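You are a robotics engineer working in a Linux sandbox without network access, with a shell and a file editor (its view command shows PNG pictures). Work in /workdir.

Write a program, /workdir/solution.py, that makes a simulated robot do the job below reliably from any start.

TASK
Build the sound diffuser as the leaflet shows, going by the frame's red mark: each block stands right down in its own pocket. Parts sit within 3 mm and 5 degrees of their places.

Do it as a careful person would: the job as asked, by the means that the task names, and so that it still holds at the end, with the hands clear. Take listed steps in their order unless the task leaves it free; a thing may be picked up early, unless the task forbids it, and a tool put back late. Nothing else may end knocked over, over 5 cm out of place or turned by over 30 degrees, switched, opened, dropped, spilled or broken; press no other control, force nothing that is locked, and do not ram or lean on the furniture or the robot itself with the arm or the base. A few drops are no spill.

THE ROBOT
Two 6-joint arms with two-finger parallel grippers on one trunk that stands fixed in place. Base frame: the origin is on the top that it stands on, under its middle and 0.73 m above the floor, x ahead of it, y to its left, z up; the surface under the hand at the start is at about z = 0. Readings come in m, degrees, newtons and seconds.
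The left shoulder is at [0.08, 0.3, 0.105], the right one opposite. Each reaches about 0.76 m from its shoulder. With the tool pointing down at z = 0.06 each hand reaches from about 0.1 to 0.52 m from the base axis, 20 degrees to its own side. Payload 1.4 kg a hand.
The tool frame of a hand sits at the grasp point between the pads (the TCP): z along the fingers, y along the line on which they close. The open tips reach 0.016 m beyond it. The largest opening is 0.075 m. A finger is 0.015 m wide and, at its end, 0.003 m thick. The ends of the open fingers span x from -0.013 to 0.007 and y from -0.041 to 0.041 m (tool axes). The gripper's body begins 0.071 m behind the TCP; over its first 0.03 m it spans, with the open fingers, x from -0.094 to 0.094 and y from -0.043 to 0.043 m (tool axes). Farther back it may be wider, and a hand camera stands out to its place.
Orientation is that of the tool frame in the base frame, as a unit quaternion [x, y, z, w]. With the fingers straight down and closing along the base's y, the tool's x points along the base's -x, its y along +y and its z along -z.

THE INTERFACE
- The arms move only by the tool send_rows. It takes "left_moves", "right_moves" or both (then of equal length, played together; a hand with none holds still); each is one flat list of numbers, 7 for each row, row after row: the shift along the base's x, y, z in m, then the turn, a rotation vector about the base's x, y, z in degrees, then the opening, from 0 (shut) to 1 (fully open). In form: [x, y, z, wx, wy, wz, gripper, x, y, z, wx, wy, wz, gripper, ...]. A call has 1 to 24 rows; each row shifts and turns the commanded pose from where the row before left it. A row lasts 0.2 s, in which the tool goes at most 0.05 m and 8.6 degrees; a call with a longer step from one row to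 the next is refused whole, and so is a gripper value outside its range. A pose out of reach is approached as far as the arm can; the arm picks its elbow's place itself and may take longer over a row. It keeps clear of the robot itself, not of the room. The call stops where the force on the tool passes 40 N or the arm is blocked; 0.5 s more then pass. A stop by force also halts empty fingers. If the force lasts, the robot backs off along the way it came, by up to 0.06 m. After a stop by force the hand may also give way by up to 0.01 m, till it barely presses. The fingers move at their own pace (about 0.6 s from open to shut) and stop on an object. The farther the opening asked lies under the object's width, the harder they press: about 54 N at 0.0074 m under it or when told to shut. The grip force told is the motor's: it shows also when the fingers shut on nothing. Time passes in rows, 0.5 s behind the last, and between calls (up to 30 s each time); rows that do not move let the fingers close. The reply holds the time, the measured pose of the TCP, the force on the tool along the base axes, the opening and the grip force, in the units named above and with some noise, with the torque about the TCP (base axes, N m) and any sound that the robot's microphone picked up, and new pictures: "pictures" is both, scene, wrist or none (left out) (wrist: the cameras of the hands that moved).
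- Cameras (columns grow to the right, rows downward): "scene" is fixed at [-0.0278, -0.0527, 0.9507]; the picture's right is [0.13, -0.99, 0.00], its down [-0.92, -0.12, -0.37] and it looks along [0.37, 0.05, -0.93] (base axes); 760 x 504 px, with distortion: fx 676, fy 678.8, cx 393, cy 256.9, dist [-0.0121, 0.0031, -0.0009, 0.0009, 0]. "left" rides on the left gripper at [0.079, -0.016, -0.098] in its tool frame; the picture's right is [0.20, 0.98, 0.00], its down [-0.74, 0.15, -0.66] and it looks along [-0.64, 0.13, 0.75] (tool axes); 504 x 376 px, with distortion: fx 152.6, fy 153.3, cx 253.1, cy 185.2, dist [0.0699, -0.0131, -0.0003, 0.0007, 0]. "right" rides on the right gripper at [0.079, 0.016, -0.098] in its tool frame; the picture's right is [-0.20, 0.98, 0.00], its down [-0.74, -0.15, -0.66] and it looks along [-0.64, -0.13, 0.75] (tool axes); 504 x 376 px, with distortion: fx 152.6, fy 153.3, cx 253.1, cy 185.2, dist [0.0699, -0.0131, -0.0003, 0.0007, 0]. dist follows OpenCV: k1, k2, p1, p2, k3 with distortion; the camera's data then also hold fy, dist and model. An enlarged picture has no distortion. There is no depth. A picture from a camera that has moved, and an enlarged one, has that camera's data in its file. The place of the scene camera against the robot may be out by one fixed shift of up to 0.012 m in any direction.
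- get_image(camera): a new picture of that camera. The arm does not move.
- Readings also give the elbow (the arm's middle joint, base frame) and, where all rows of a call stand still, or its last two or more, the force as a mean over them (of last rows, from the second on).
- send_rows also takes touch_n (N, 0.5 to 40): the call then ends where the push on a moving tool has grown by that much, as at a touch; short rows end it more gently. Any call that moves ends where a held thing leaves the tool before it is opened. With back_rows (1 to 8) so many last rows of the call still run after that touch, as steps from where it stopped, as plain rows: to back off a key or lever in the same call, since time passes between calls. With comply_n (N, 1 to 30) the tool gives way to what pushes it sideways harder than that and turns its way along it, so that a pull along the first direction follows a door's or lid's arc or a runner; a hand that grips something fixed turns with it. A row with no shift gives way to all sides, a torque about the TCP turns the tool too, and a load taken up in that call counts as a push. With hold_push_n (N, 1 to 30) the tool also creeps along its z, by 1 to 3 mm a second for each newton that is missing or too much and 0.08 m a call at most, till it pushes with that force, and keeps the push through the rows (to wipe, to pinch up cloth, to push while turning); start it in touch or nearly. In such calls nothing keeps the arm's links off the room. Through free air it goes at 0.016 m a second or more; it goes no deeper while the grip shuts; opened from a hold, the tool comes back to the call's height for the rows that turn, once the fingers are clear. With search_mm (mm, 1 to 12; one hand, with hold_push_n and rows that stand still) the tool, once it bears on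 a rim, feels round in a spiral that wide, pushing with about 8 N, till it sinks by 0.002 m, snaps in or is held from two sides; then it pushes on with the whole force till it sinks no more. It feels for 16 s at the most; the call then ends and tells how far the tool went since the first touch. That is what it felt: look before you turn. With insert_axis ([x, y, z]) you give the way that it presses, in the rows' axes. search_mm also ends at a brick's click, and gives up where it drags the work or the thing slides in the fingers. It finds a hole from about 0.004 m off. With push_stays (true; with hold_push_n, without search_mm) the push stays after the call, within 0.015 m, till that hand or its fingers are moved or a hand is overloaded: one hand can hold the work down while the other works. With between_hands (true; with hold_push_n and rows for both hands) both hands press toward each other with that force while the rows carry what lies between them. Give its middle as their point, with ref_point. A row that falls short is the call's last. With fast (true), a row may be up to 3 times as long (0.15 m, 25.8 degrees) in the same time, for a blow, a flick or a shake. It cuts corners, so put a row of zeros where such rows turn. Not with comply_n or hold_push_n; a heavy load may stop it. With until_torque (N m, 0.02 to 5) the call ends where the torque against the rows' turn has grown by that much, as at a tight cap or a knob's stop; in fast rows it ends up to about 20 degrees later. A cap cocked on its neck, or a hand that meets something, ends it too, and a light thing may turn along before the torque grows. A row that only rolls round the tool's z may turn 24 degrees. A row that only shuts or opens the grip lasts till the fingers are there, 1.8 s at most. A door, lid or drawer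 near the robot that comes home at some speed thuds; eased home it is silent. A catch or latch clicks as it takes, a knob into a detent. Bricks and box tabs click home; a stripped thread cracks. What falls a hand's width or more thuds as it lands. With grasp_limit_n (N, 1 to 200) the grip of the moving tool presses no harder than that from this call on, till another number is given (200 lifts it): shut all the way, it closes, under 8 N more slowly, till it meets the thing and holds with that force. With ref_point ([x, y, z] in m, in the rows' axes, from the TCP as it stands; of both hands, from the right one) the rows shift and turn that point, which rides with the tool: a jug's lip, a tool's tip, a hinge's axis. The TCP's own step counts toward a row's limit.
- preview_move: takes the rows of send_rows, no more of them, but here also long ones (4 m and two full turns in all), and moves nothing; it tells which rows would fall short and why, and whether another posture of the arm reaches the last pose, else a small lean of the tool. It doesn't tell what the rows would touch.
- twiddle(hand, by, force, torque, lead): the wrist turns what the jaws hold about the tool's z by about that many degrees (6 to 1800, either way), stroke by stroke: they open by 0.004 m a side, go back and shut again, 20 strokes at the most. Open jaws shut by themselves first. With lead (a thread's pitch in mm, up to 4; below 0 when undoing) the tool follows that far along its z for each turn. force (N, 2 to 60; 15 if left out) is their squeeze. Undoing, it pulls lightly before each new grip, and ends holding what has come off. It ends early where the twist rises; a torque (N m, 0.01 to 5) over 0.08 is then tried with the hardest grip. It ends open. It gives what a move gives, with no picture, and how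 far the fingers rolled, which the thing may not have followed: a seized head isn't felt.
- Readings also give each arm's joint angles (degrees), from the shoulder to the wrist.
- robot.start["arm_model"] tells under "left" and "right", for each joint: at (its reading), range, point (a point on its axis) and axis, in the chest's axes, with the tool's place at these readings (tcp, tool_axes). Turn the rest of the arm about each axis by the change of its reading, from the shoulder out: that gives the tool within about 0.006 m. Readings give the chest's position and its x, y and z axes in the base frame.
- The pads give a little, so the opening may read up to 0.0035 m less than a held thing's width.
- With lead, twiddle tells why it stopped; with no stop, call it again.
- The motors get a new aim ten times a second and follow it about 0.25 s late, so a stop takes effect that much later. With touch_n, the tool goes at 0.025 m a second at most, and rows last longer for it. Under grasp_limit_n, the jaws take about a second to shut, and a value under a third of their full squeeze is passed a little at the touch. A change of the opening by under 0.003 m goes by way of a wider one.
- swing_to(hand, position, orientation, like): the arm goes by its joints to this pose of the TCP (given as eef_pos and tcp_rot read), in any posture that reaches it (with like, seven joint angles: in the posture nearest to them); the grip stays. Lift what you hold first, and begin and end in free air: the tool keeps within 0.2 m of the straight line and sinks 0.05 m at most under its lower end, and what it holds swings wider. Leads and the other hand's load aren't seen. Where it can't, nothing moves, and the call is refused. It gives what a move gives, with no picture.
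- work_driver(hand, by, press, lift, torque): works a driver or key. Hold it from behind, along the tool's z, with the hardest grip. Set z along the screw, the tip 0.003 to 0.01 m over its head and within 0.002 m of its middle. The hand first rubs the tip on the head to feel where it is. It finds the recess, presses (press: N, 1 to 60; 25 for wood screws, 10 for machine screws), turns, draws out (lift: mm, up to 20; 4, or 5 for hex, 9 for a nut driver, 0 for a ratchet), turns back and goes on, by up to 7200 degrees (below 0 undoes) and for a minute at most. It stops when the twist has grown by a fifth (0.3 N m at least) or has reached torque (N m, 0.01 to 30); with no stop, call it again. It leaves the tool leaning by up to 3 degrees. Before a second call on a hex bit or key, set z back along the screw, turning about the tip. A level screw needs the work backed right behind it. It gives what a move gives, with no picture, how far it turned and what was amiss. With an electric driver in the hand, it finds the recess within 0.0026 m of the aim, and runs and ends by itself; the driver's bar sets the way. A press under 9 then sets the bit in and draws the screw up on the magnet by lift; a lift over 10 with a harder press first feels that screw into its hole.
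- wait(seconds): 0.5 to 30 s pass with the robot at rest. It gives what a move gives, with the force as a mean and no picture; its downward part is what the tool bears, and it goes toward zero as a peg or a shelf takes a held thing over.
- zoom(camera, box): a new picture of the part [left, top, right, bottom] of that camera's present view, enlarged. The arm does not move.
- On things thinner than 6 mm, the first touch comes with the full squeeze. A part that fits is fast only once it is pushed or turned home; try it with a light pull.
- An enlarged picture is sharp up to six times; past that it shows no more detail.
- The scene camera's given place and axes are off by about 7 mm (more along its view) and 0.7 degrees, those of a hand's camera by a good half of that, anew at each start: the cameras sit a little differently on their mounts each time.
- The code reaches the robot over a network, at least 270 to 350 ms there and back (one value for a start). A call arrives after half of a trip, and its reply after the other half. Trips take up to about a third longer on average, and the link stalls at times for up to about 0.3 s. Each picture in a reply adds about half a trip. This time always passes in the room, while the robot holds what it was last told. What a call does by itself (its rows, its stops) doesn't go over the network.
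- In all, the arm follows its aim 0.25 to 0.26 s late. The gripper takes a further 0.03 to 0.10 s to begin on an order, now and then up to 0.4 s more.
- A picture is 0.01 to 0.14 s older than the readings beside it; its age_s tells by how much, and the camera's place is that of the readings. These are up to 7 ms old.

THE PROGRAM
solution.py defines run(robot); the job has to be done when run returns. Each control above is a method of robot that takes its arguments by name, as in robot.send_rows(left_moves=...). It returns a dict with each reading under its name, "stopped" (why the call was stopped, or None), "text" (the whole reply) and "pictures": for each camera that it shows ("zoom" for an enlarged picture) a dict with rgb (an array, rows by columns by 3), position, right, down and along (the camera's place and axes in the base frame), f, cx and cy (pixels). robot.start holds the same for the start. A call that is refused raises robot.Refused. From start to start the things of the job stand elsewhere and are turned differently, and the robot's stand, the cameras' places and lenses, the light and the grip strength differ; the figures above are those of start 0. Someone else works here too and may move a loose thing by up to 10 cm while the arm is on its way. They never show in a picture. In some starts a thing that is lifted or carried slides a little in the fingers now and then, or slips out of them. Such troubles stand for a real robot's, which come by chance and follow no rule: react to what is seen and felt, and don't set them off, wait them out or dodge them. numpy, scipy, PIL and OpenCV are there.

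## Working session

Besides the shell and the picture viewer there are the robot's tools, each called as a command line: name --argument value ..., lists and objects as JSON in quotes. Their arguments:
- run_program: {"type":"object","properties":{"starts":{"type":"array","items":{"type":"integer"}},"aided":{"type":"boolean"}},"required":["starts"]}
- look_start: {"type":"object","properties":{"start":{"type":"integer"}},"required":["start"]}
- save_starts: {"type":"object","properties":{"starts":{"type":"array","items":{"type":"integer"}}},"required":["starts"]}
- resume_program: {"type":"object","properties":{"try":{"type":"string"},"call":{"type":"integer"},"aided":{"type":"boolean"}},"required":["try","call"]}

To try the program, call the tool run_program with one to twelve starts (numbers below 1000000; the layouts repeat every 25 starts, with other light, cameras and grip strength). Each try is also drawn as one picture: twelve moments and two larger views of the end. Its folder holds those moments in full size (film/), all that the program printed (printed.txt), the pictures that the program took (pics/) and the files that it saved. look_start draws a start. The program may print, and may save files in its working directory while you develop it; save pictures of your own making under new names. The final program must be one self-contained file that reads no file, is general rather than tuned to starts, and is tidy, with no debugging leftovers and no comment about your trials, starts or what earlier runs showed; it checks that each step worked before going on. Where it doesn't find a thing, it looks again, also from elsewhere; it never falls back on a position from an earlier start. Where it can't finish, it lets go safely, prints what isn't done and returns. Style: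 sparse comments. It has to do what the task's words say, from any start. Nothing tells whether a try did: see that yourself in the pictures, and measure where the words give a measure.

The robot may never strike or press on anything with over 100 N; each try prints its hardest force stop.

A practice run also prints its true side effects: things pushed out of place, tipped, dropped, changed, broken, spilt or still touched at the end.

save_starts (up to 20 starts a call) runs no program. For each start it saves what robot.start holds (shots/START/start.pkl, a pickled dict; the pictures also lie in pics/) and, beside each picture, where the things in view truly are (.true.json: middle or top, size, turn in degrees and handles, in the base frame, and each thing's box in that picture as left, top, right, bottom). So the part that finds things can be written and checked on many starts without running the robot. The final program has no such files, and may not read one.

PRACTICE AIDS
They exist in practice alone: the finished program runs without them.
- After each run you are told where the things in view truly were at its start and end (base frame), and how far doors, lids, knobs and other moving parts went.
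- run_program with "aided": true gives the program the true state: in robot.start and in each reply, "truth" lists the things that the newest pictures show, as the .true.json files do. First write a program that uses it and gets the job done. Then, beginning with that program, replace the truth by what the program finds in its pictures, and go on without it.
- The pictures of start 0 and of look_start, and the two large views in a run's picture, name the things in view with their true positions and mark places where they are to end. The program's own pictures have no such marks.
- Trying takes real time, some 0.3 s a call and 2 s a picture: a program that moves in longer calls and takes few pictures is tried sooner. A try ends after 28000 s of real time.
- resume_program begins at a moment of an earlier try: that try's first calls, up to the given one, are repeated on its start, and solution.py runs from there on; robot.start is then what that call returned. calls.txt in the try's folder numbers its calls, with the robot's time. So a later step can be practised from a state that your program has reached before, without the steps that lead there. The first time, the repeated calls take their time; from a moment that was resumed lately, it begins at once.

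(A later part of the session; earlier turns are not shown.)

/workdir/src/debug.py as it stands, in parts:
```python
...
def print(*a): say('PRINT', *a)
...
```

run_program --starts '[4,5,8,10,18,1,0,6]' --aided true

```text
start 4: the program ran to its end; ended at 1540 s after 789 calls; force stops 0; side effects: diffuser brown is still touched; picture: runs/012_start4/film.png
truly, at the start (base frame, m): diffuser frame middle [0.323, -0.07, 0.016], turned -90.0 degrees; short block middle [0.168, -0.228, 0.015], turned -81.0 degrees; short block middle [0.107, 0.029, 0.015], turned -116.0 degrees; short block middle [0.496, 0.184, 0.015], turned -98.0 degrees; short block middle [0.387, 0.088, 0.015], turned -85.0 degrees; medium block middle [0.366, -0.234, 0.028], turned -93.0 degrees; medium block middle [0.256, -0.227, 0.028], turned -76.0 degrees; medium block middle [0.105, 0.118, 0.028], turned -90.0 degrees; medium block middle [0.274, -0.303, 0.028], turned -45.0 degrees; long block middle [0.444, -0.258, 0.04], turned 158.0 degrees; long block middle [0.31, 0.107, 0.04], turned -85.0 degrees; long block middle [0.281, 0.193, 0.04], turned -99.0 degrees; long block middle [0.388, -0.385, 0.04], turned 138.0 degrees; extra long block middle [0.467, -0.335, 0.053], turned -94.0 degrees; extra long block middle [0.172, -0.332, 0.053], turned -84.0 degrees; extra long block middle [0.458, 0.08, 0.053], turned 142.0 degrees
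truly, at the end (base frame, m): diffuser frame middle [0.3, -0.071, 0.016], turned -86.0 degrees; short block middle [0.369, -0.043, 0.033], turned -86.0 degrees; short block middle [0.272, -0.002, 0.033], turned -87.0 degrees; short block middle [0.232, -0.099, 0.033], turned -176.0 degrees; short block middle [0.329, -0.139, 0.033], turned -86.0 degrees; medium block middle [0.375, -0.136, 0.046], turned -86.0 degrees; medium block middle [0.226, -0.005, 0.046], turned 94.0 degrees; medium block middle [0.322, -0.046, 0.046], turned -86.0 degrees; medium block middle [0.279, -0.095, 0.046], turned 4.0 degrees; long block middle [0.281, -0.142, 0.058], turned -176.0 degrees; long block middle [0.366, 0.004, 0.058], turned -87.0 degrees; long block middle [0.229, -0.052, 0.058], turned -86.0 degrees; long block middle [0.325, -0.093, 0.058], turned 93.0 degrees; extra long block middle [0.276, -0.049, 0.071], turned -87.0 degrees; extra long block middle [0.37, -0.245, 0.186], turned -19.0 degrees; extra long block middle [0.115, -0.017, 0.053], turned 0.0 degrees
 **k)
               ~~~~~~^^^^^^^^^^^^^^^
  File "solution.py", line 1832, in _b_step
    if _tm.time() - _T0 > _LIMIT: raise _Late()
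                                  ^^^^^^^^^^^^^
<run_path>._Late

seated 13 calls 789 sim 1539.8 real 1518 cpu 124 troubles ['medium block: the frame was not where it had been', 'long block: the frame was not where it had been', 'extra long block: the frame was not where it had been', 'extra long block: the frame was not where it had been', 'extra long block: out of reach']

start 5: the program ran to its end; ended at 1557 s after 801 calls; force stops 0; side effects: diffuser brown is still touched; picture: runs/012_start5/film.png
truly, at the start (base frame, m): diffuser frame middle [0.322, 0.035, 0.016], turned -89.0 degrees; short block middle [0.112, -0.081, 0.015], turned -104.0 degrees; short block middle [0.166, 0.098, 0.015], turned -10.0 degrees; short block middle [0.449, 0.298, 0.015], turned 163.0 degrees; short block middle [0.39, 0.211, 0.015], turned -73.0 degrees; medium block middle [0.378, -0.161, 0.028], turned -77.0 degrees; medium block middle [0.305, -0.118, 0.028], turned -97.0 degrees; medium block middle [0.184, 0.312, 0.028], turned -167.0 degrees; medium block middle [0.253, -0.255, 0.028], turned -104.0 degrees; long block middle [0.466, -0.158, 0.04], turned 49.0 degrees; long block middle [0.315, 0.213, 0.04], turned -89.0 degrees; long block middle [0.289, 0.299, 0.04], turned -116.0 degrees; long block middle [0.4, -0.241, 0.04], turned -155.0 degrees; extra long block middle [0.473, -0.231, 0.053], turned -59.0 degrees; extra long block middle [0.152, -0.194, 0.053], turned -95.0 degrees; extra long block middle [0.475, 0.158, 0.053], turned -30.0 degrees
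truly, at the end (base frame, m): diffuser frame middle [0.322, 0.035, 0.016], turned -89.0 degrees; short block middle [0.253, 0.011, 0.033], turned -89.0 degrees; short block middle [0.392, 0.06, 0.033], turned 1.0 degrees; short block middle [0.347, -0.034, 0.033], turned 91.0 degrees; short block middle [0.298, 0.105, 0.033], turned -89.0 degrees; medium block middle [0.251, 0.104, 0.046], turned 91.0 degrees; medium block middle [0.394, -0.034, 0.046], turned -90.0 degrees; medium block middle [0.299, 0.012, 0.046], turned 91.0 degrees; medium block middle [0.345, 0.059, 0.046], turned -89.0 degrees; long block middle [0.346, 0.012, 0.058], turned 91.0 degrees; long block middle [0.392, 0.107, 0.058], turned -89.0 degrees; long block middle [0.3, -0.036, 0.058], turned -179.0 degrees; long block middle [0.252, 0.057, 0.058], turned -89.0 degrees; extra long block middle [0.455, -0.204, 0.021], turned -102.0 degrees; extra long block middle [0.13, 0.005, 0.053], turned 0.0 degrees; extra long block middle [0.299, 0.058, 0.071], turned -89.0 degrees
 **k)
               ~~~~~~^^^^^^^^^^^^^^^
  File "solution.py", line 1832, in _b_step
    if _tm.time() - _T0 > _LIMIT: raise _Late()
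                                  ^^^^^^^^^^^^^
<run_path>._Late

seated 13 calls 801 sim 1556.3 real 1519 cpu 129 troubles ['medium block: the frame was not where it had been', 'extra long block: the frame was not where it had been', 'extra long block: the frame was not where it had been', 'extra long block: the frame was not where it had been', 'extra long block: the frame was not where it had been']

start 8: the program ran to its end; ended at 1583 s after 816 calls; force stops 0; side effects: diffuser brown is still touched; picture: runs/012_start8/film.png
truly, at the start (base frame, m): diffuser frame middle [0.322, -0.058, 0.016], turned -91.0 degrees; short block middle [0.09, -0.101, 0.015], turned 86.0 degrees; short block middle [0.211, 0.097, 0.015], turned -115.0 degrees; short block middle [0.454, 0.197, 0.015], turned 11.0 degrees; short block middle [0.353, 0.09, 0.015], turned -78.0 degrees; medium block middle [0.374, -0.213, 0.028], turned -105.0 degrees; medium block middle [0.299, -0.201, 0.028], turned -88.0 degrees; medium block middle [0.132, 0.184, 0.028], turned 128.0 degrees; medium block middle [0.345, -0.28, 0.028], turned -101.0 degrees; long block middle [0.457, -0.225, 0.04], turned 74.0 degrees; long block middle [0.289, 0.086, 0.04], turned -89.0 degrees; long block middle [0.303, 0.202, 0.04], turned -80.0 degrees; long block middle [0.378, -0.358, 0.04], turned -128.0 degrees; extra long block middle [0.477, -0.308, 0.053], turned -51.0 degrees; extra long block middle [0.215, -0.353, 0.053], turned -120.0 degrees; extra long block middle [0.448, 0.099, 0.053], turned -84.0 degrees
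truly, at the end (base frame, m): diffuser frame middle [0.322, -0.058, 0.016], turned -91.0 degrees; short block middle [0.3, 0.012, 0.033], turned 88.0 degrees; short block middle [0.393, -0.036, 0.033], turned 179.0 degrees; short block middle [0.345, -0.129, 0.033], turned -1.0 degrees; short block middle [0.252, -0.08, 0.033], turned -92.0 degrees; medium block middle [0.299, -0.081, 0.046], turned -91.0 degrees; medium block middle [0.254, 0.014, 0.046], turned 88.0 degrees; medium block middle [0.346, -0.035, 0.046], turned 89.0 degrees; medium block middle [0.391, -0.13, 0.046], turned -91.0 degrees; long block middle [0.394, 0.01, 0.058], turned 89.0 degrees; long block middle [0.253, -0.033, 0.058], turned 179.0 degrees; long block middle [0.298, -0.128, 0.058], turned -91.0 degrees; long block middle [0.346, -0.082, 0.058], turned -1.0 degrees; extra long block middle [0.3, -0.034, 0.071], turned -1.0 degrees; extra long block middle [0.131, -0.013, 0.053], turned 0.0 degrees; extra long block middle [0.193, 0.054, 0.375], turned -105.0 degrees
 **k)
               ~~~~~~^^^^^^^^^^^^^^^
  File "solution.py", line 1832, in _b_step
    if _tm.time() - _T0 > _LIMIT: raise _Late()
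                                  ^^^^^^^^^^^^^
<run_path>._Late

seated 13 calls 816 sim 1582.8 real 1514 cpu 138 troubles ['medium block: the frame was not where it had been', 'long block: stopped in row 9 (right hand): the held th', 'long block: the frame was not where it had been', 'extra long block: the frame was not where it had been', 'extra long block: the frame was not where it had been']

start 10: the program ran to its end; ended at 1521 s after 784 calls; force stops 0; side effects: diffuser brown is still touched; picture: runs/012_start10/film.png
truly, at the start (base frame, m): diffuser frame middle [0.311, 0.03, 0.016], turned -92.0 degrees; short block middle [0.186, -0.154, 0.015], turned -82.0 degrees; short block middle [0.099, 0.071, 0.015], turned -74.0 degrees; short block middle [0.381, 0.368, 0.015], turned 155.0 degrees; short block middle [0.38, 0.184, 0.015], turned -101.0 degrees; medium block middle [0.386, -0.123, 0.028], turned 97.0 degrees; medium block middle [0.285, -0.144, 0.028], turned -87.0 degrees; medium block middle [0.148, 0.22, 0.028], turned 66.0 degrees; medium block middle [0.335, -0.23, 0.028], turned -109.0 degrees; long block middle [0.469, -0.063, 0.04], turned 179.0 degrees; long block middle [0.3, 0.178, 0.04], turned -77.0 degrees; long block middle [0.306, 0.267, 0.04], turned -98.0 degrees; long block middle [0.456, -0.162, 0.04], turned -109.0 degrees; extra long block middle [0.487, -0.244, 0.053], turned -122.0 degrees; extra long block middle [0.09, -0.095, 0.053], turned -88.0 degrees; extra long block middle [0.476, 0.165, 0.053], turned -100.0 degrees
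truly, at the end (base frame, m): diffuser frame middle [0.311, 0.03, 0.016], turned -92.0 degrees; short block middle [0.332, -0.041, 0.033], turned -92.0 degrees; short block middle [0.24, 0.009, 0.033], turned -92.0 degrees; short block middle [0.29, 0.101, 0.033], turned 178.0 degrees; short block middle [0.382, 0.051, 0.033], turned -92.0 degrees; medium block middle [0.286, 0.007, 0.046], turned 87.0 degrees; medium block middle [0.378, -0.043, 0.046], turned -92.0 degrees; medium block middle [0.244, 0.102, 0.046], turned 178.0 degrees; medium block middle [0.337, 0.052, 0.047], turned -92.0 degrees; long block middle [0.241, 0.056, 0.058], turned 88.0 degrees; long block middle [0.285, -0.039, 0.058], turned -92.0 degrees; long block middle [0.384, 0.097, 0.058], turned -92.0 degrees; long block middle [0.333, 0.005, 0.058], turned 178.0 degrees; extra long block middle [0.308, -0.152, 0.053], turned -89.0 degrees; extra long block middle [0.132, 0.004, 0.053], turned 0.0 degrees; extra long block middle [0.337, 0.099, 0.071], turned 177.0 degrees
 **k)
               ~~~~~~^^^^^^^^^^^^^^^
  File "solution.py", line 1832, in _b_step
    if _tm.time() - _T0 > _LIMIT: raise _Late()
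                                  ^^^^^^^^^^^^^
<run_path>._Late

seated 13 calls 784 sim 1520.1 real 1505 cpu 130 troubles ['short block: the frame was not where it had been', 'medium block: the fingers have met something', 'medium block: the fingers have met something', 'medium block: too near the robot', 'long block: the frame was not where it had been']

start 18: the program ran to its end; ended at 1487 s after 781 calls; force stops 0; side effects: diffuser brown is still touched; picture: runs/012_start18/film.png
truly, at the start (base frame, m): diffuser frame middle [0.301, -0.374, 0.016], turned -87.0 degrees; short block middle [0.164, -0.557, 0.015], turned -109.0 degrees; short block middle [0.204, -0.22, 0.015], turned -97.0 degrees; short block middle [0.456, -0.118, 0.015], turned -90.0 degrees; short block middle [0.44, -0.21, 0.015], turned 66.0 degrees; medium block middle [0.384, -0.541, 0.028], turned -92.0 degrees; medium block middle [0.289, -0.528, 0.028], turned -106.0 degrees; medium block middle [0.122, -0.128, 0.028], turned -119.0 degrees; medium block middle [0.305, -0.62, 0.028], turned -106.0 degrees; long block middle [0.474, -0.401, 0.04], turned -75.0 degrees; long block middle [0.306, -0.211, 0.04], turned -76.0 degrees; long block middle [0.295, -0.1, 0.04], turned -108.0 degrees; long block middle [0.395, -0.62, 0.04], turned -152.0 degrees; extra long block middle [0.479, -0.653, 0.053], turned -82.0 degrees; extra long block middle [0.083, -0.464, 0.053], turned 50.0 degrees; extra long block middle [0.467, -0.299, 0.053], turned 24.0 degrees
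truly, at the end (base frame, m): diffuser frame middle [0.331, -0.329, 0.016], turned -101.0 degrees; short block middle [0.341, -0.402, 0.033], turned -101.0 degrees; short block middle [0.258, -0.339, 0.033], turned 169.0 degrees; short block middle [0.405, -0.319, 0.033], turned -101.0 degrees; short block middle [0.322, -0.255, 0.035], turned 79.0 degrees; medium block middle [0.304, -0.348, 0.046], turned -101.0 degrees; medium block middle [0.387, -0.411, 0.046], turned -101.0 degrees; medium block middle [0.276, -0.247, 0.046], turned 169.0 degrees; medium block middle [0.361, -0.311, 0.047], turned -101.0 degrees; long block middle [0.267, -0.293, 0.058], turned -101.0 degrees; long block middle [0.413, -0.274, 0.058], turned -101.0 degrees; long block middle [0.295, -0.394, 0.058], turned 169.0 degrees; long block middle [0.349, -0.356, 0.058], turned -101.0 degrees; extra long block middle [0.357, -0.291, 0.332], turned -138.0 degrees; extra long block middle [0.226, -0.509, 0.053], turned 90.0 degrees; extra long block middle [0.368, -0.127, 0.021], turned 179.0 degrees
 **k)
               ~~~~~~^^^^^^^^^^^^^^^
  File "solution.py", line 1832, in _b_step
    if _tm.time() - _T0 > _LIMIT: raise _Late()
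                                  ^^^^^^^^^^^^^
<run_path>._Late

seated 12 calls 781 sim 1486.0 real 1502 cpu 115 troubles ['extra long block: the frame was not where it had been', 'extra long block: the frame was not where it had been', 'extra long block: the frame was not where it had been', 'extra long block: the frame was not where it had been', 'extra long block: the frame was not where it had been']

start 1: the program ran to its end; ended at 1547 s after 807 calls; force stops 0; side effects: diffuser brown is still touched; picture: runs/012_start1/film.png
truly, at the start (base frame, m): diffuser frame middle [0.278, -0.012, 0.016], turned -90.0 degrees; short block middle [0.206, -0.175, 0.015], turned -64.0 degrees; short block middle [0.405, 0.278, 0.015], turned -81.0 degrees; short block middle [0.369, 0.14, 0.015], turned -47.0 degrees; medium block middle [0.368, -0.234, 0.028], turned -67.0 degrees; medium block middle [0.321, -0.159, 0.028], turned -116.0 degrees; medium block middle [0.103, 0.168, 0.028], turned 17.0 degrees; medium block middle [0.236, -0.296, 0.028], turned -54.0 degrees; long block middle [0.468, -0.055, 0.04], turned -81.0 degrees; long block middle [0.291, 0.134, 0.04], turned -80.0 degrees; long block middle [0.275, 0.234, 0.04], turned -75.0 degrees; long block middle [0.458, -0.214, 0.04], turned 161.0 degrees; extra long block middle [0.465, -0.291, 0.053], turned -93.0 degrees; extra long block middle [0.117, -0.168, 0.053], turned -92.0 degrees; extra long block middle [0.461, 0.124, 0.053], turned -115.0 degrees; extra long block middle [0.386, 0.209, 0.053], turned -84.0 degrees
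truly, at the end (base frame, m): diffuser frame middle [0.278, -0.012, 0.016], turned -90.0 degrees; short block middle [0.301, -0.082, 0.033], turned -90.0 degrees; short block middle [0.349, 0.012, 0.033], turned -90.0 degrees; short block middle [0.255, 0.058, 0.033], turned 180.0 degrees; short block middle [0.208, -0.035, 0.033], turned -90.0 degrees; medium block middle [0.348, -0.082, 0.046], turned 0.0 degrees; medium block middle [0.255, -0.035, 0.046], turned -90.0 degrees; medium block middle [0.302, 0.011, 0.046], turned 0.0 degrees; medium block middle [0.209, 0.059, 0.046], turned 0.0 degrees; long block middle [0.301, -0.035, 0.058], turned -1.0 degrees; long block middle [0.349, 0.058, 0.058], turned -90.0 degrees; long block middle [0.209, 0.012, 0.058], turned -90.0 degrees; long block middle [0.254, -0.082, 0.058], turned 180.0 degrees; extra long block middle [0.332, -0.196, 0.053], turned -91.0 degrees; extra long block middle [0.292, -0.106, 0.273], turned -151.0 degrees; extra long block middle [0.255, 0.012, 0.071], turned 180.0 degrees
 **k)
               ~~~~~~^^^^^^^^^^^^^^^
  File "solution.py", line 1832, in _b_step
    if _tm.time() - _T0 > _LIMIT: raise _Late()
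                                  ^^^^^^^^^^^^^
<run_path>._Late

seated 14 calls 807 sim 1545.9 real 1507 cpu 112 troubles ['medium block: a block is not where it was', 'medium block: the frame was not where it had been', 'medium block: the frame was not where it had been', 'medium block: the block has slid in the fingers', 'long block: the frame was not where it had been']

start 0: the program ran to its end; ended at 1619 s after 982 calls; force stops 0; side effects: none; picture: runs/012_start0/film.png
truly, at the start (base frame, m): diffuser frame middle [0.275, 0.037, 0.016], turned -89.0 degrees; short block middle [0.177, -0.158, 0.015], turned -58.0 degrees; short block middle [0.113, 0.113, 0.015], turned -77.0 degrees; short block middle [0.413, 0.343, 0.015], turned -94.0 degrees; short block middle [0.436, 0.119, 0.015], turned -107.0 degrees; medium block middle [0.458, -0.029, 0.028], turned -91.0 degrees; medium block middle [0.394, -0.152, 0.028], turned -103.0 degrees; medium block middle [0.157, 0.288, 0.028], turned -114.0 degrees; medium block middle [0.312, -0.253, 0.028], turned -77.0 degrees; long block middle [0.474, -0.106, 0.04], turned 72.0 degrees; long block middle [0.316, 0.208, 0.04], turned -95.0 degrees; long block middle [0.323, 0.301, 0.04], turned -107.0 degrees; long block middle [0.393, -0.256, 0.04], turned -102.0 degrees; extra long block middle [0.482, -0.246, 0.053], turned -96.0 degrees; extra long block middle [0.231, -0.254, 0.053], turned -70.0 degrees; extra long block middle [0.448, 0.197, 0.053], turned 27.0 degrees
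truly, at the end (base frame, m): diffuser frame middle [0.275, 0.037, 0.016], turned -89.0 degrees; short block middle [0.206, 0.012, 0.033], turned -89.0 degrees; short block middle [0.3, -0.032, 0.033], turned -89.0 degrees; short block middle [0.25, 0.107, 0.033], turned -179.0 degrees; short block middle [0.344, 0.062, 0.033], turned -89.0 degrees; medium block middle [0.347, -0.032, 0.046], turned -89.0 degrees; medium block middle [0.298, 0.061, 0.046], turned -89.0 degrees; medium block middle [0.157, 0.288, 0.028], turned -114.0 degrees; medium block middle [0.252, 0.013, 0.046], turned -89.0 degrees; long block middle [0.085, 0.063, 0.04], turned 59.0 degrees; long block middle [0.286, 0.222, 0.04], turned -90.0 degrees; long block middle [0.324, -0.16, 0.04], turned -120.0 degrees; long block middle [0.085, -0.08, 0.04], turned -121.0 degrees; extra long block middle [0.482, -0.246, 0.053], turned -96.0 degrees; extra long block middle [0.368, 0.281, 0.053], turned -1.0 degrees; extra long block middle [0.368, -0.336, 0.053], turned -30.0 degrees
seated 7 calls 982 sim 1618.8 real 1364 cpu 115 troubles ['medium block: too near the robot', 'medium block: too near the robot', 'medium block: too near the robot', 'medium block: too near the robot', 'medium block: too near the robot']

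start 6: the program ran to its end; ended at 1550 s after 813 calls; force stops 0; side effects: diffuser brown is still touched; picture: runs/012_start6/film.png
truly, at the start (base frame, m): diffuser frame middle [0.338, 0.021, 0.016], turned -88.0 degrees; short block middle [0.154, -0.098, 0.015], turned 77.0 degrees; short block middle [0.184, 0.114, 0.015], turned -97.0 degrees; short block middle [0.463, 0.273, 0.015], turned -101.0 degrees; short block middle [0.364, 0.189, 0.015], turned -141.0 degrees; medium block middle [0.368, -0.167, 0.028], turned -81.0 degrees; medium block middle [0.296, -0.158, 0.028], turned -112.0 degrees; medium block middle [0.231, 0.296, 0.028], turned -89.0 degrees; medium block middle [0.266, -0.234, 0.028], turned 91.0 degrees; long block middle [0.448, -0.127, 0.04], turned -84.0 degrees; long block middle [0.284, 0.198, 0.04], turned -75.0 degrees; long block middle [0.303, 0.314, 0.04], turned -75.0 degrees; long block middle [0.406, -0.257, 0.04], turned -27.0 degrees; extra long block middle [0.489, -0.203, 0.053], turned -108.0 degrees; extra long block middle [0.186, -0.204, 0.053], turned -96.0 degrees; extra long block middle [0.438, 0.175, 0.053], turned 118.0 degrees
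truly, at the end (base frame, m): diffuser frame middle [0.338, 0.021, 0.016], turned -88.0 degrees; short block middle [0.268, -0.004, 0.033], turned 92.0 degrees; short block middle [0.312, 0.091, 0.033], turned -88.0 degrees; short block middle [0.407, 0.048, 0.033], turned -88.0 degrees; short block middle [0.364, -0.048, 0.033], turned -178.0 degrees; medium block middle [0.265, 0.089, 0.046], turned 92.0 degrees; medium block middle [0.41, -0.047, 0.046], turned -88.0 degrees; medium block middle [0.36, 0.046, 0.046], turned -89.0 degrees; medium block middle [0.315, -0.003, 0.046], turned 92.0 degrees; long block middle [0.267, 0.042, 0.058], turned -88.0 degrees; long block middle [0.405, 0.094, 0.058], turned -88.0 degrees; long block middle [0.362, -0.001, 0.058], turned -178.0 degrees; long block middle [0.317, -0.049, 0.058], turned 2.0 degrees; extra long block middle [0.357, 0.217, 0.053], turned -91.0 degrees; extra long block middle [0.475, -0.056, 0.232], turned -146.0 degrees; extra long block middle [0.358, 0.092, 0.071], turned 92.0 degrees
 **k)
               ~~~~~~^^^^^^^^^^^^^^^
  File "solution.py", line 1832, in _b_step
    if _tm.time() - _T0 > _LIMIT: raise _Late()
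                                  ^^^^^^^^^^^^^
<run_path>._Late

seated 13 calls 813 sim 1549.6 real 1507 cpu 140 troubles ['short block: a block is not where it was', 'medium block: the frame was not where it had been', 'long block: the frame was not where it had been', 'extra long block: the frame was not where it had been', 'extra long block: the frame was not where it had been']
```

```bash
cd /workdir && cat > tro.sh <<'EOF'
#!/bin/bash
for d in runs/$1_start*; do echo "== $d: $(grep -c '^PICK' $d/log.txt) picks, $(grep -c "'touch_n': 8" $d/log.txt) descents; $(grep '^PRINT' $d/log.txt | cut -c7-90 | sed 's/row [0-9]* ([a-z]* hand)//; s/the block //' | sort | uniq -c | sort -rn | awk '{$1=$1};1' | tr '\n' ';')"; done
EOF
chmod +x tro.sh; ./tro.sh 012; for s in 18 4; do grep -n "see frame True" runs/012_start$s/log.txt | python3 -c "
import sys,re
for l in sys.stdin:
    v=re.findall(r'\[(.*?)\]',l); a=eval(v[0]); b=eval(v[1])
    if max(map(abs,a))>4 and int(l.split(':')[0])>60: print(l.strip()[:110])
" | head -8; done
```

```text
== runs/012_start0: 69 picks, 7 descents; 11 medium block: too near the robot;1 medium block: no clear way;1 long block: a block is not where it was;
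== runs/012_start1: 25 picks, 18 descents; 23 extra long block: the frame was not where it had been;3 extra long block: out of reach;2 medium block: the frame was not where it had been;2 extra long block: the frame is not found;1 medium block: has slid in the fingers;1 medium block: a block is not where it was;1 long block: the frame was not where it had been;1 extra long block: has slid in the fingers;
== runs/012_start10: 24 picks, 17 descents; 24 extra long block: the frame was not where it had been;3 extra long block: out of reach;2 medium block: the fingers have met something;2 long block: the frame was not where it had been;1 short block: the frame was not where it had been;1 medium block: too near the robot;
== runs/012_start18: 21 picks, 21 descents; 31 extra long block: the frame was not where it had been;1 extra long block: the frame is not found;
== runs/012_start4: 21 picks, 19 descents; 28 extra long block: the frame was not where it had been;2 extra long block: out of reach;1 medium block: the frame was not where it had been;1 long block: the frame was not where it had been;
== runs/012_start5: 24 picks, 20 descents; 27 extra long block: the frame was not where it had been;5 extra long block: out of reach;1 medium block: the frame was not where it had been;1 extra long block: stopped in : the held thing left the tool; the co;1 extra long block: stopped in : the held thing left the tool; the;1 extra long block: is not seen in the hand;1 extra long block: has slid in the fingers;
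== runs/012_start6: 26 picks, 16 descents; 27 extra long block: the frame was not where it had been;5 extra long block: out of reach;1 short block: a block is not where it was;1 medium block: the frame was not where it had been;1 long block: the frame was not where it had been;1 extra long block: no place to look from;1 extra long block: a block is not where it was;
== runs/012_start8: 25 picks, 17 descents; 25 extra long block: the frame was not where it had been;6 extra long block: out of reach;3 extra long block: has slid in the fingers;1 medium block: the frame was not where it had been;1 long block: the frame was not where it had been;1 long block: stopped in : the held thing left the tool; the command;
557:      see frame True 0.54/0.79 [5.5, 5.2, 0.6] [0.3, 0.1, -1.9]
609:      see frame True 0.53/0.82 [4.9, 1.7, 1.0] [-0.2, -0.0, 2.9]
636:      see frame True 0.55/0.84 [-2.2, -5.0, 0.6] [0.1, -0.0, -2.0]
819:      see frame True 0.57/0.86 [5.5, 0.6, 2.8] [-0.4, 0.1, 2.7]
830:      see frame True 0.47/0.82 [1.2, 4.8, 0.1] [0.1, 0.1, 2.8]
985:      see frame True 0.56/0.77 [6.0, 1.8, 1.3] [0.2, -0.3, 2.9]
1053:      see frame True 0.65/0.84 [0.6, 6.2, -0.5] [0.3, 0.4, 2.8]
1082:      see frame True 0.57/0.79 [2.7, 12.4, 0.0] [0.1, -0.1, -7.0]
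832:      see frame True 0.57/0.82 0.64/0.82 [4.4, 1.9, 0.2] [0.4, -0.2, 0.3]
1073:      see frame True 0.51/0.72 [2.9, 9.6, -0.4] [0.1, -0.2, -5.8]
```

```bash
cd /workdir && sed -n 535,560p runs/012_start18/log.txt | cut -c1-175; echo; sed -n 1060,1074p runs/012_start4/log.txt | cut -c1-175
```

```text
  #302 t492 r 17   tcp [266.0, -349.0, 217.0] miss [-3.5, -1.9, -0.0] F [-2.6, 0.5, -1.8] gap 0.0415 foot [-3.8, -0.78, 97.33] tilt [-3.2, 0.7] yaw -0.1
  #303 look r f 340 drift [0.2, -0.6, 0.4]
      see b15 True 0.84/0.86 [-0.4, 0.5, -0.7] [0.0, -0.1, -0.3]
      see frame True 0.76/0.89 [-0.0, -0.9, -0.2] [-0.0, -0.1, 0.1]
    => foot [-4.1, -0.62, 98.16] tilt [-3.1, 0.9] yaw -0.5 held [2.9, 0.5, 50.3]
  #304 t495 r 3 {'touch_n': 12}  tcp [276.0, -348.0, 203.0] miss [0.7, 1.4, 0.8] F [-0.1, 0.1, 0.3] gap 0.0415 foot [0.93, 1.27, 82.78] tilt [-0.1, 0.1] yaw -0.3
  #305 t496 r 3 {'touch_n': 12}  tcp [278.0, -349.0, 183.0] miss [2.0, 0.7, 0.8] F [1.1, -0.4, 0.3] gap 0.0415 foot [1.83, 0.51, 62.71] tilt [0.2, 0.1] yaw -0.1
  #306 t499 r 4 {'touch_n': 12}  tcp [274.0, -349.0, 151.0] miss [-1.3, -0.1, -1.3] F [1.2, 0.2, 0.2] gap 0.0415 foot [-1.37, -0.16, 30.72] tilt [0.1, 0.1] yaw 0.4
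  #307 t500 r 2 {'touch_n': 12}  tcp [275.0, -349.0, 144.0] miss [-0.1, 0.1, 1.0] F [-0.7, -0.9, -0.7] gap 0.0415 foot [0.03, 0.22, 23.05] tilt [-0.1, -0.0] yaw 0.1
  #308 look r f 362 drift [0.2, -0.2, 0.4]
      see b15 True 0.78/0.85 [-0.1, 0.0, 0.1] [0.0, -0.0, -0.1]
      see frame True 0.72/0.95 0.74/0.95 [-0.2, -0.7, -0.0] [0.2, -0.1, -0.0]
    => foot [0.49, -0.18, 22.98] tilt [-0.1, -0.1] yaw 0.1 held [2.9, 0.5, 50.2]
  #309 t502 r 2 {'touch_n': 12}  tcp [274.0, -349.0, 139.0] miss [-1.5, 0.5, -1.0] F [0.5, -0.2, -1.4] gap 0.0415 foot [-1.88, 0.87, 17.97] tilt [0.3, -0.2] yaw 0.1
  #310 t503 r 2 {'touch_n': 12}  tcp [276.0, -349.0, 139.0] miss [0.2, 0.3, -0.2] F [2.2, -1.6, 0.3] gap 0.0415 foot [0.43, 0.18, 18.81] tilt [-0.1, 0.1] yaw 0.2
  #311 t504 r 3 {'touch_n': 8}  tcp [276.0, -350.0, 121.0] miss [0.4, -0.8, 1.8] F [-0.6, 0.6, -0.4] gap 0.0415 foot [0.54, -0.51, 0.83] tilt [-0.1, -0.2] yaw -0.3
  #312 look r f 369 drift [0.1, -0.1, 0.5]
      see b15 True 0.78/0.82 [-0.1, 0.0, 0.1] [0.0, -0.0, 0.0]
      see frame None [0.0, 0.0, 0.0] [-0.0, 0.0, 0.0]
FIND FRAME (array([ 3.06273869e-01, -3.70711620e-01,  1.20142707e-04]),)
  #315 t514 r 32   tcp [424.0, -411.0, 250.0] miss [-1.7, -0.7, -5.5] F [0.9, 0.3, 0.7] gap 0.0415 
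  #316 look r f 319 drift [-1.2, 0.9, -0.4]
      see frame True 0.54/0.79 [5.5, 5.2, 0.6] [0.3, 0.1, -1.9]
!! Trouble in sight_load the frame was not where it had been
PRINT extra long block: the frame was not where it had been
PLACE (1, 0) q [1.0, -2.0, 106.0, 76.0, -10.0, -94.0] cost 1.1

      see frame True 0.78/0.80 [-0.5, -0.2, -0.5] [0.0, 0.1, -0.1]
    => foot [-0.24, 3.01, 115.57] tilt [-5.7, 7.7] yaw 0.7 held [2.6, -0.4, 48.8]
  #583 t1100 l 2 {'touch_n': 12}  tcp [296.0, 15.0, 230.0] miss [0.1, 0.0, 1.0] F [-1.1, 2.5, -1.8] gap 0.0414 foot [0.05, 0.29, 112.98] tilt [-5.3, 7.1] yaw 0.5
  #584 t1102 l 4 {'touch_n': 12}  tcp [302.0, 9.0, 201.0] miss [0.7, 0.2, 0.4] F [-1.5, 2.0, -2.7] gap 0.0414 foot [0.79, -0.01, 82.43] tilt [-2.7, 3.7] yaw 0.0
  #585 t1103 l 3 {'touch_n': 12}  tcp [305.0, 5.0, 182.0] miss [0.5, -0.2, 1.2] F [-0.1, 1.3, -0.8] gap 0.0414 foot [0.6, -0.76, 63.12] tilt [-1.0, 1.5] yaw -0.1
  #586 t1105 l 4 {'touch_n': 12}  tcp [306.0, 3.0, 150.0] miss [-0.7, -0.2, -1.1] F [0.5, -0.9, 0.5] gap 0.0414 foot [-0.73, 0.55, 30.98] tilt [0.1, -0.4] yaw -0.2
  #587 t1107 l 2 {'touch_n': 12}  tcp [307.0, 1.0, 139.0] miss [-0.1, -1.4, -2.5] F [2.1, -3.1, 0.3] gap 0.0414 foot [0.01, -0.91, 19.54] tilt [-0.1, -0.2] yaw 0.2
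  #588 look l f 344 drift [0.1, 0.7, 0.1]
      see b12 True 0.70/0.70 0.70/0.71 0.76/0.73 [0.0, 0.0, 0.0] [0.0, -0.1, 0.1]
      see frame None [-0.0, 0.0, -0.0] [0.0, -0.0, 0.0]
FIND FRAME (array([ 2.94760791e-01, -6.83396120e-02,  6.19094158e-05]),)
  #590 t1113 l 17   tcp [329.0, -8.0, 322.0] miss [0.7, 0.9, -0.6] F [-2.1, 0.8, -2.7] gap 0.0414 foot [0.32, 5.32, 239.64] tilt [11.8, 43.3] yaw 0.7
  #591 look l f 351 drift [-0.4, 0.9, -0.7]
      see frame True 0.51/0.72 [2.9, 9.6, -0.4] [0.1, -0.2, -5.8]
!! Trouble in sight_load the frame was not where it had been
```

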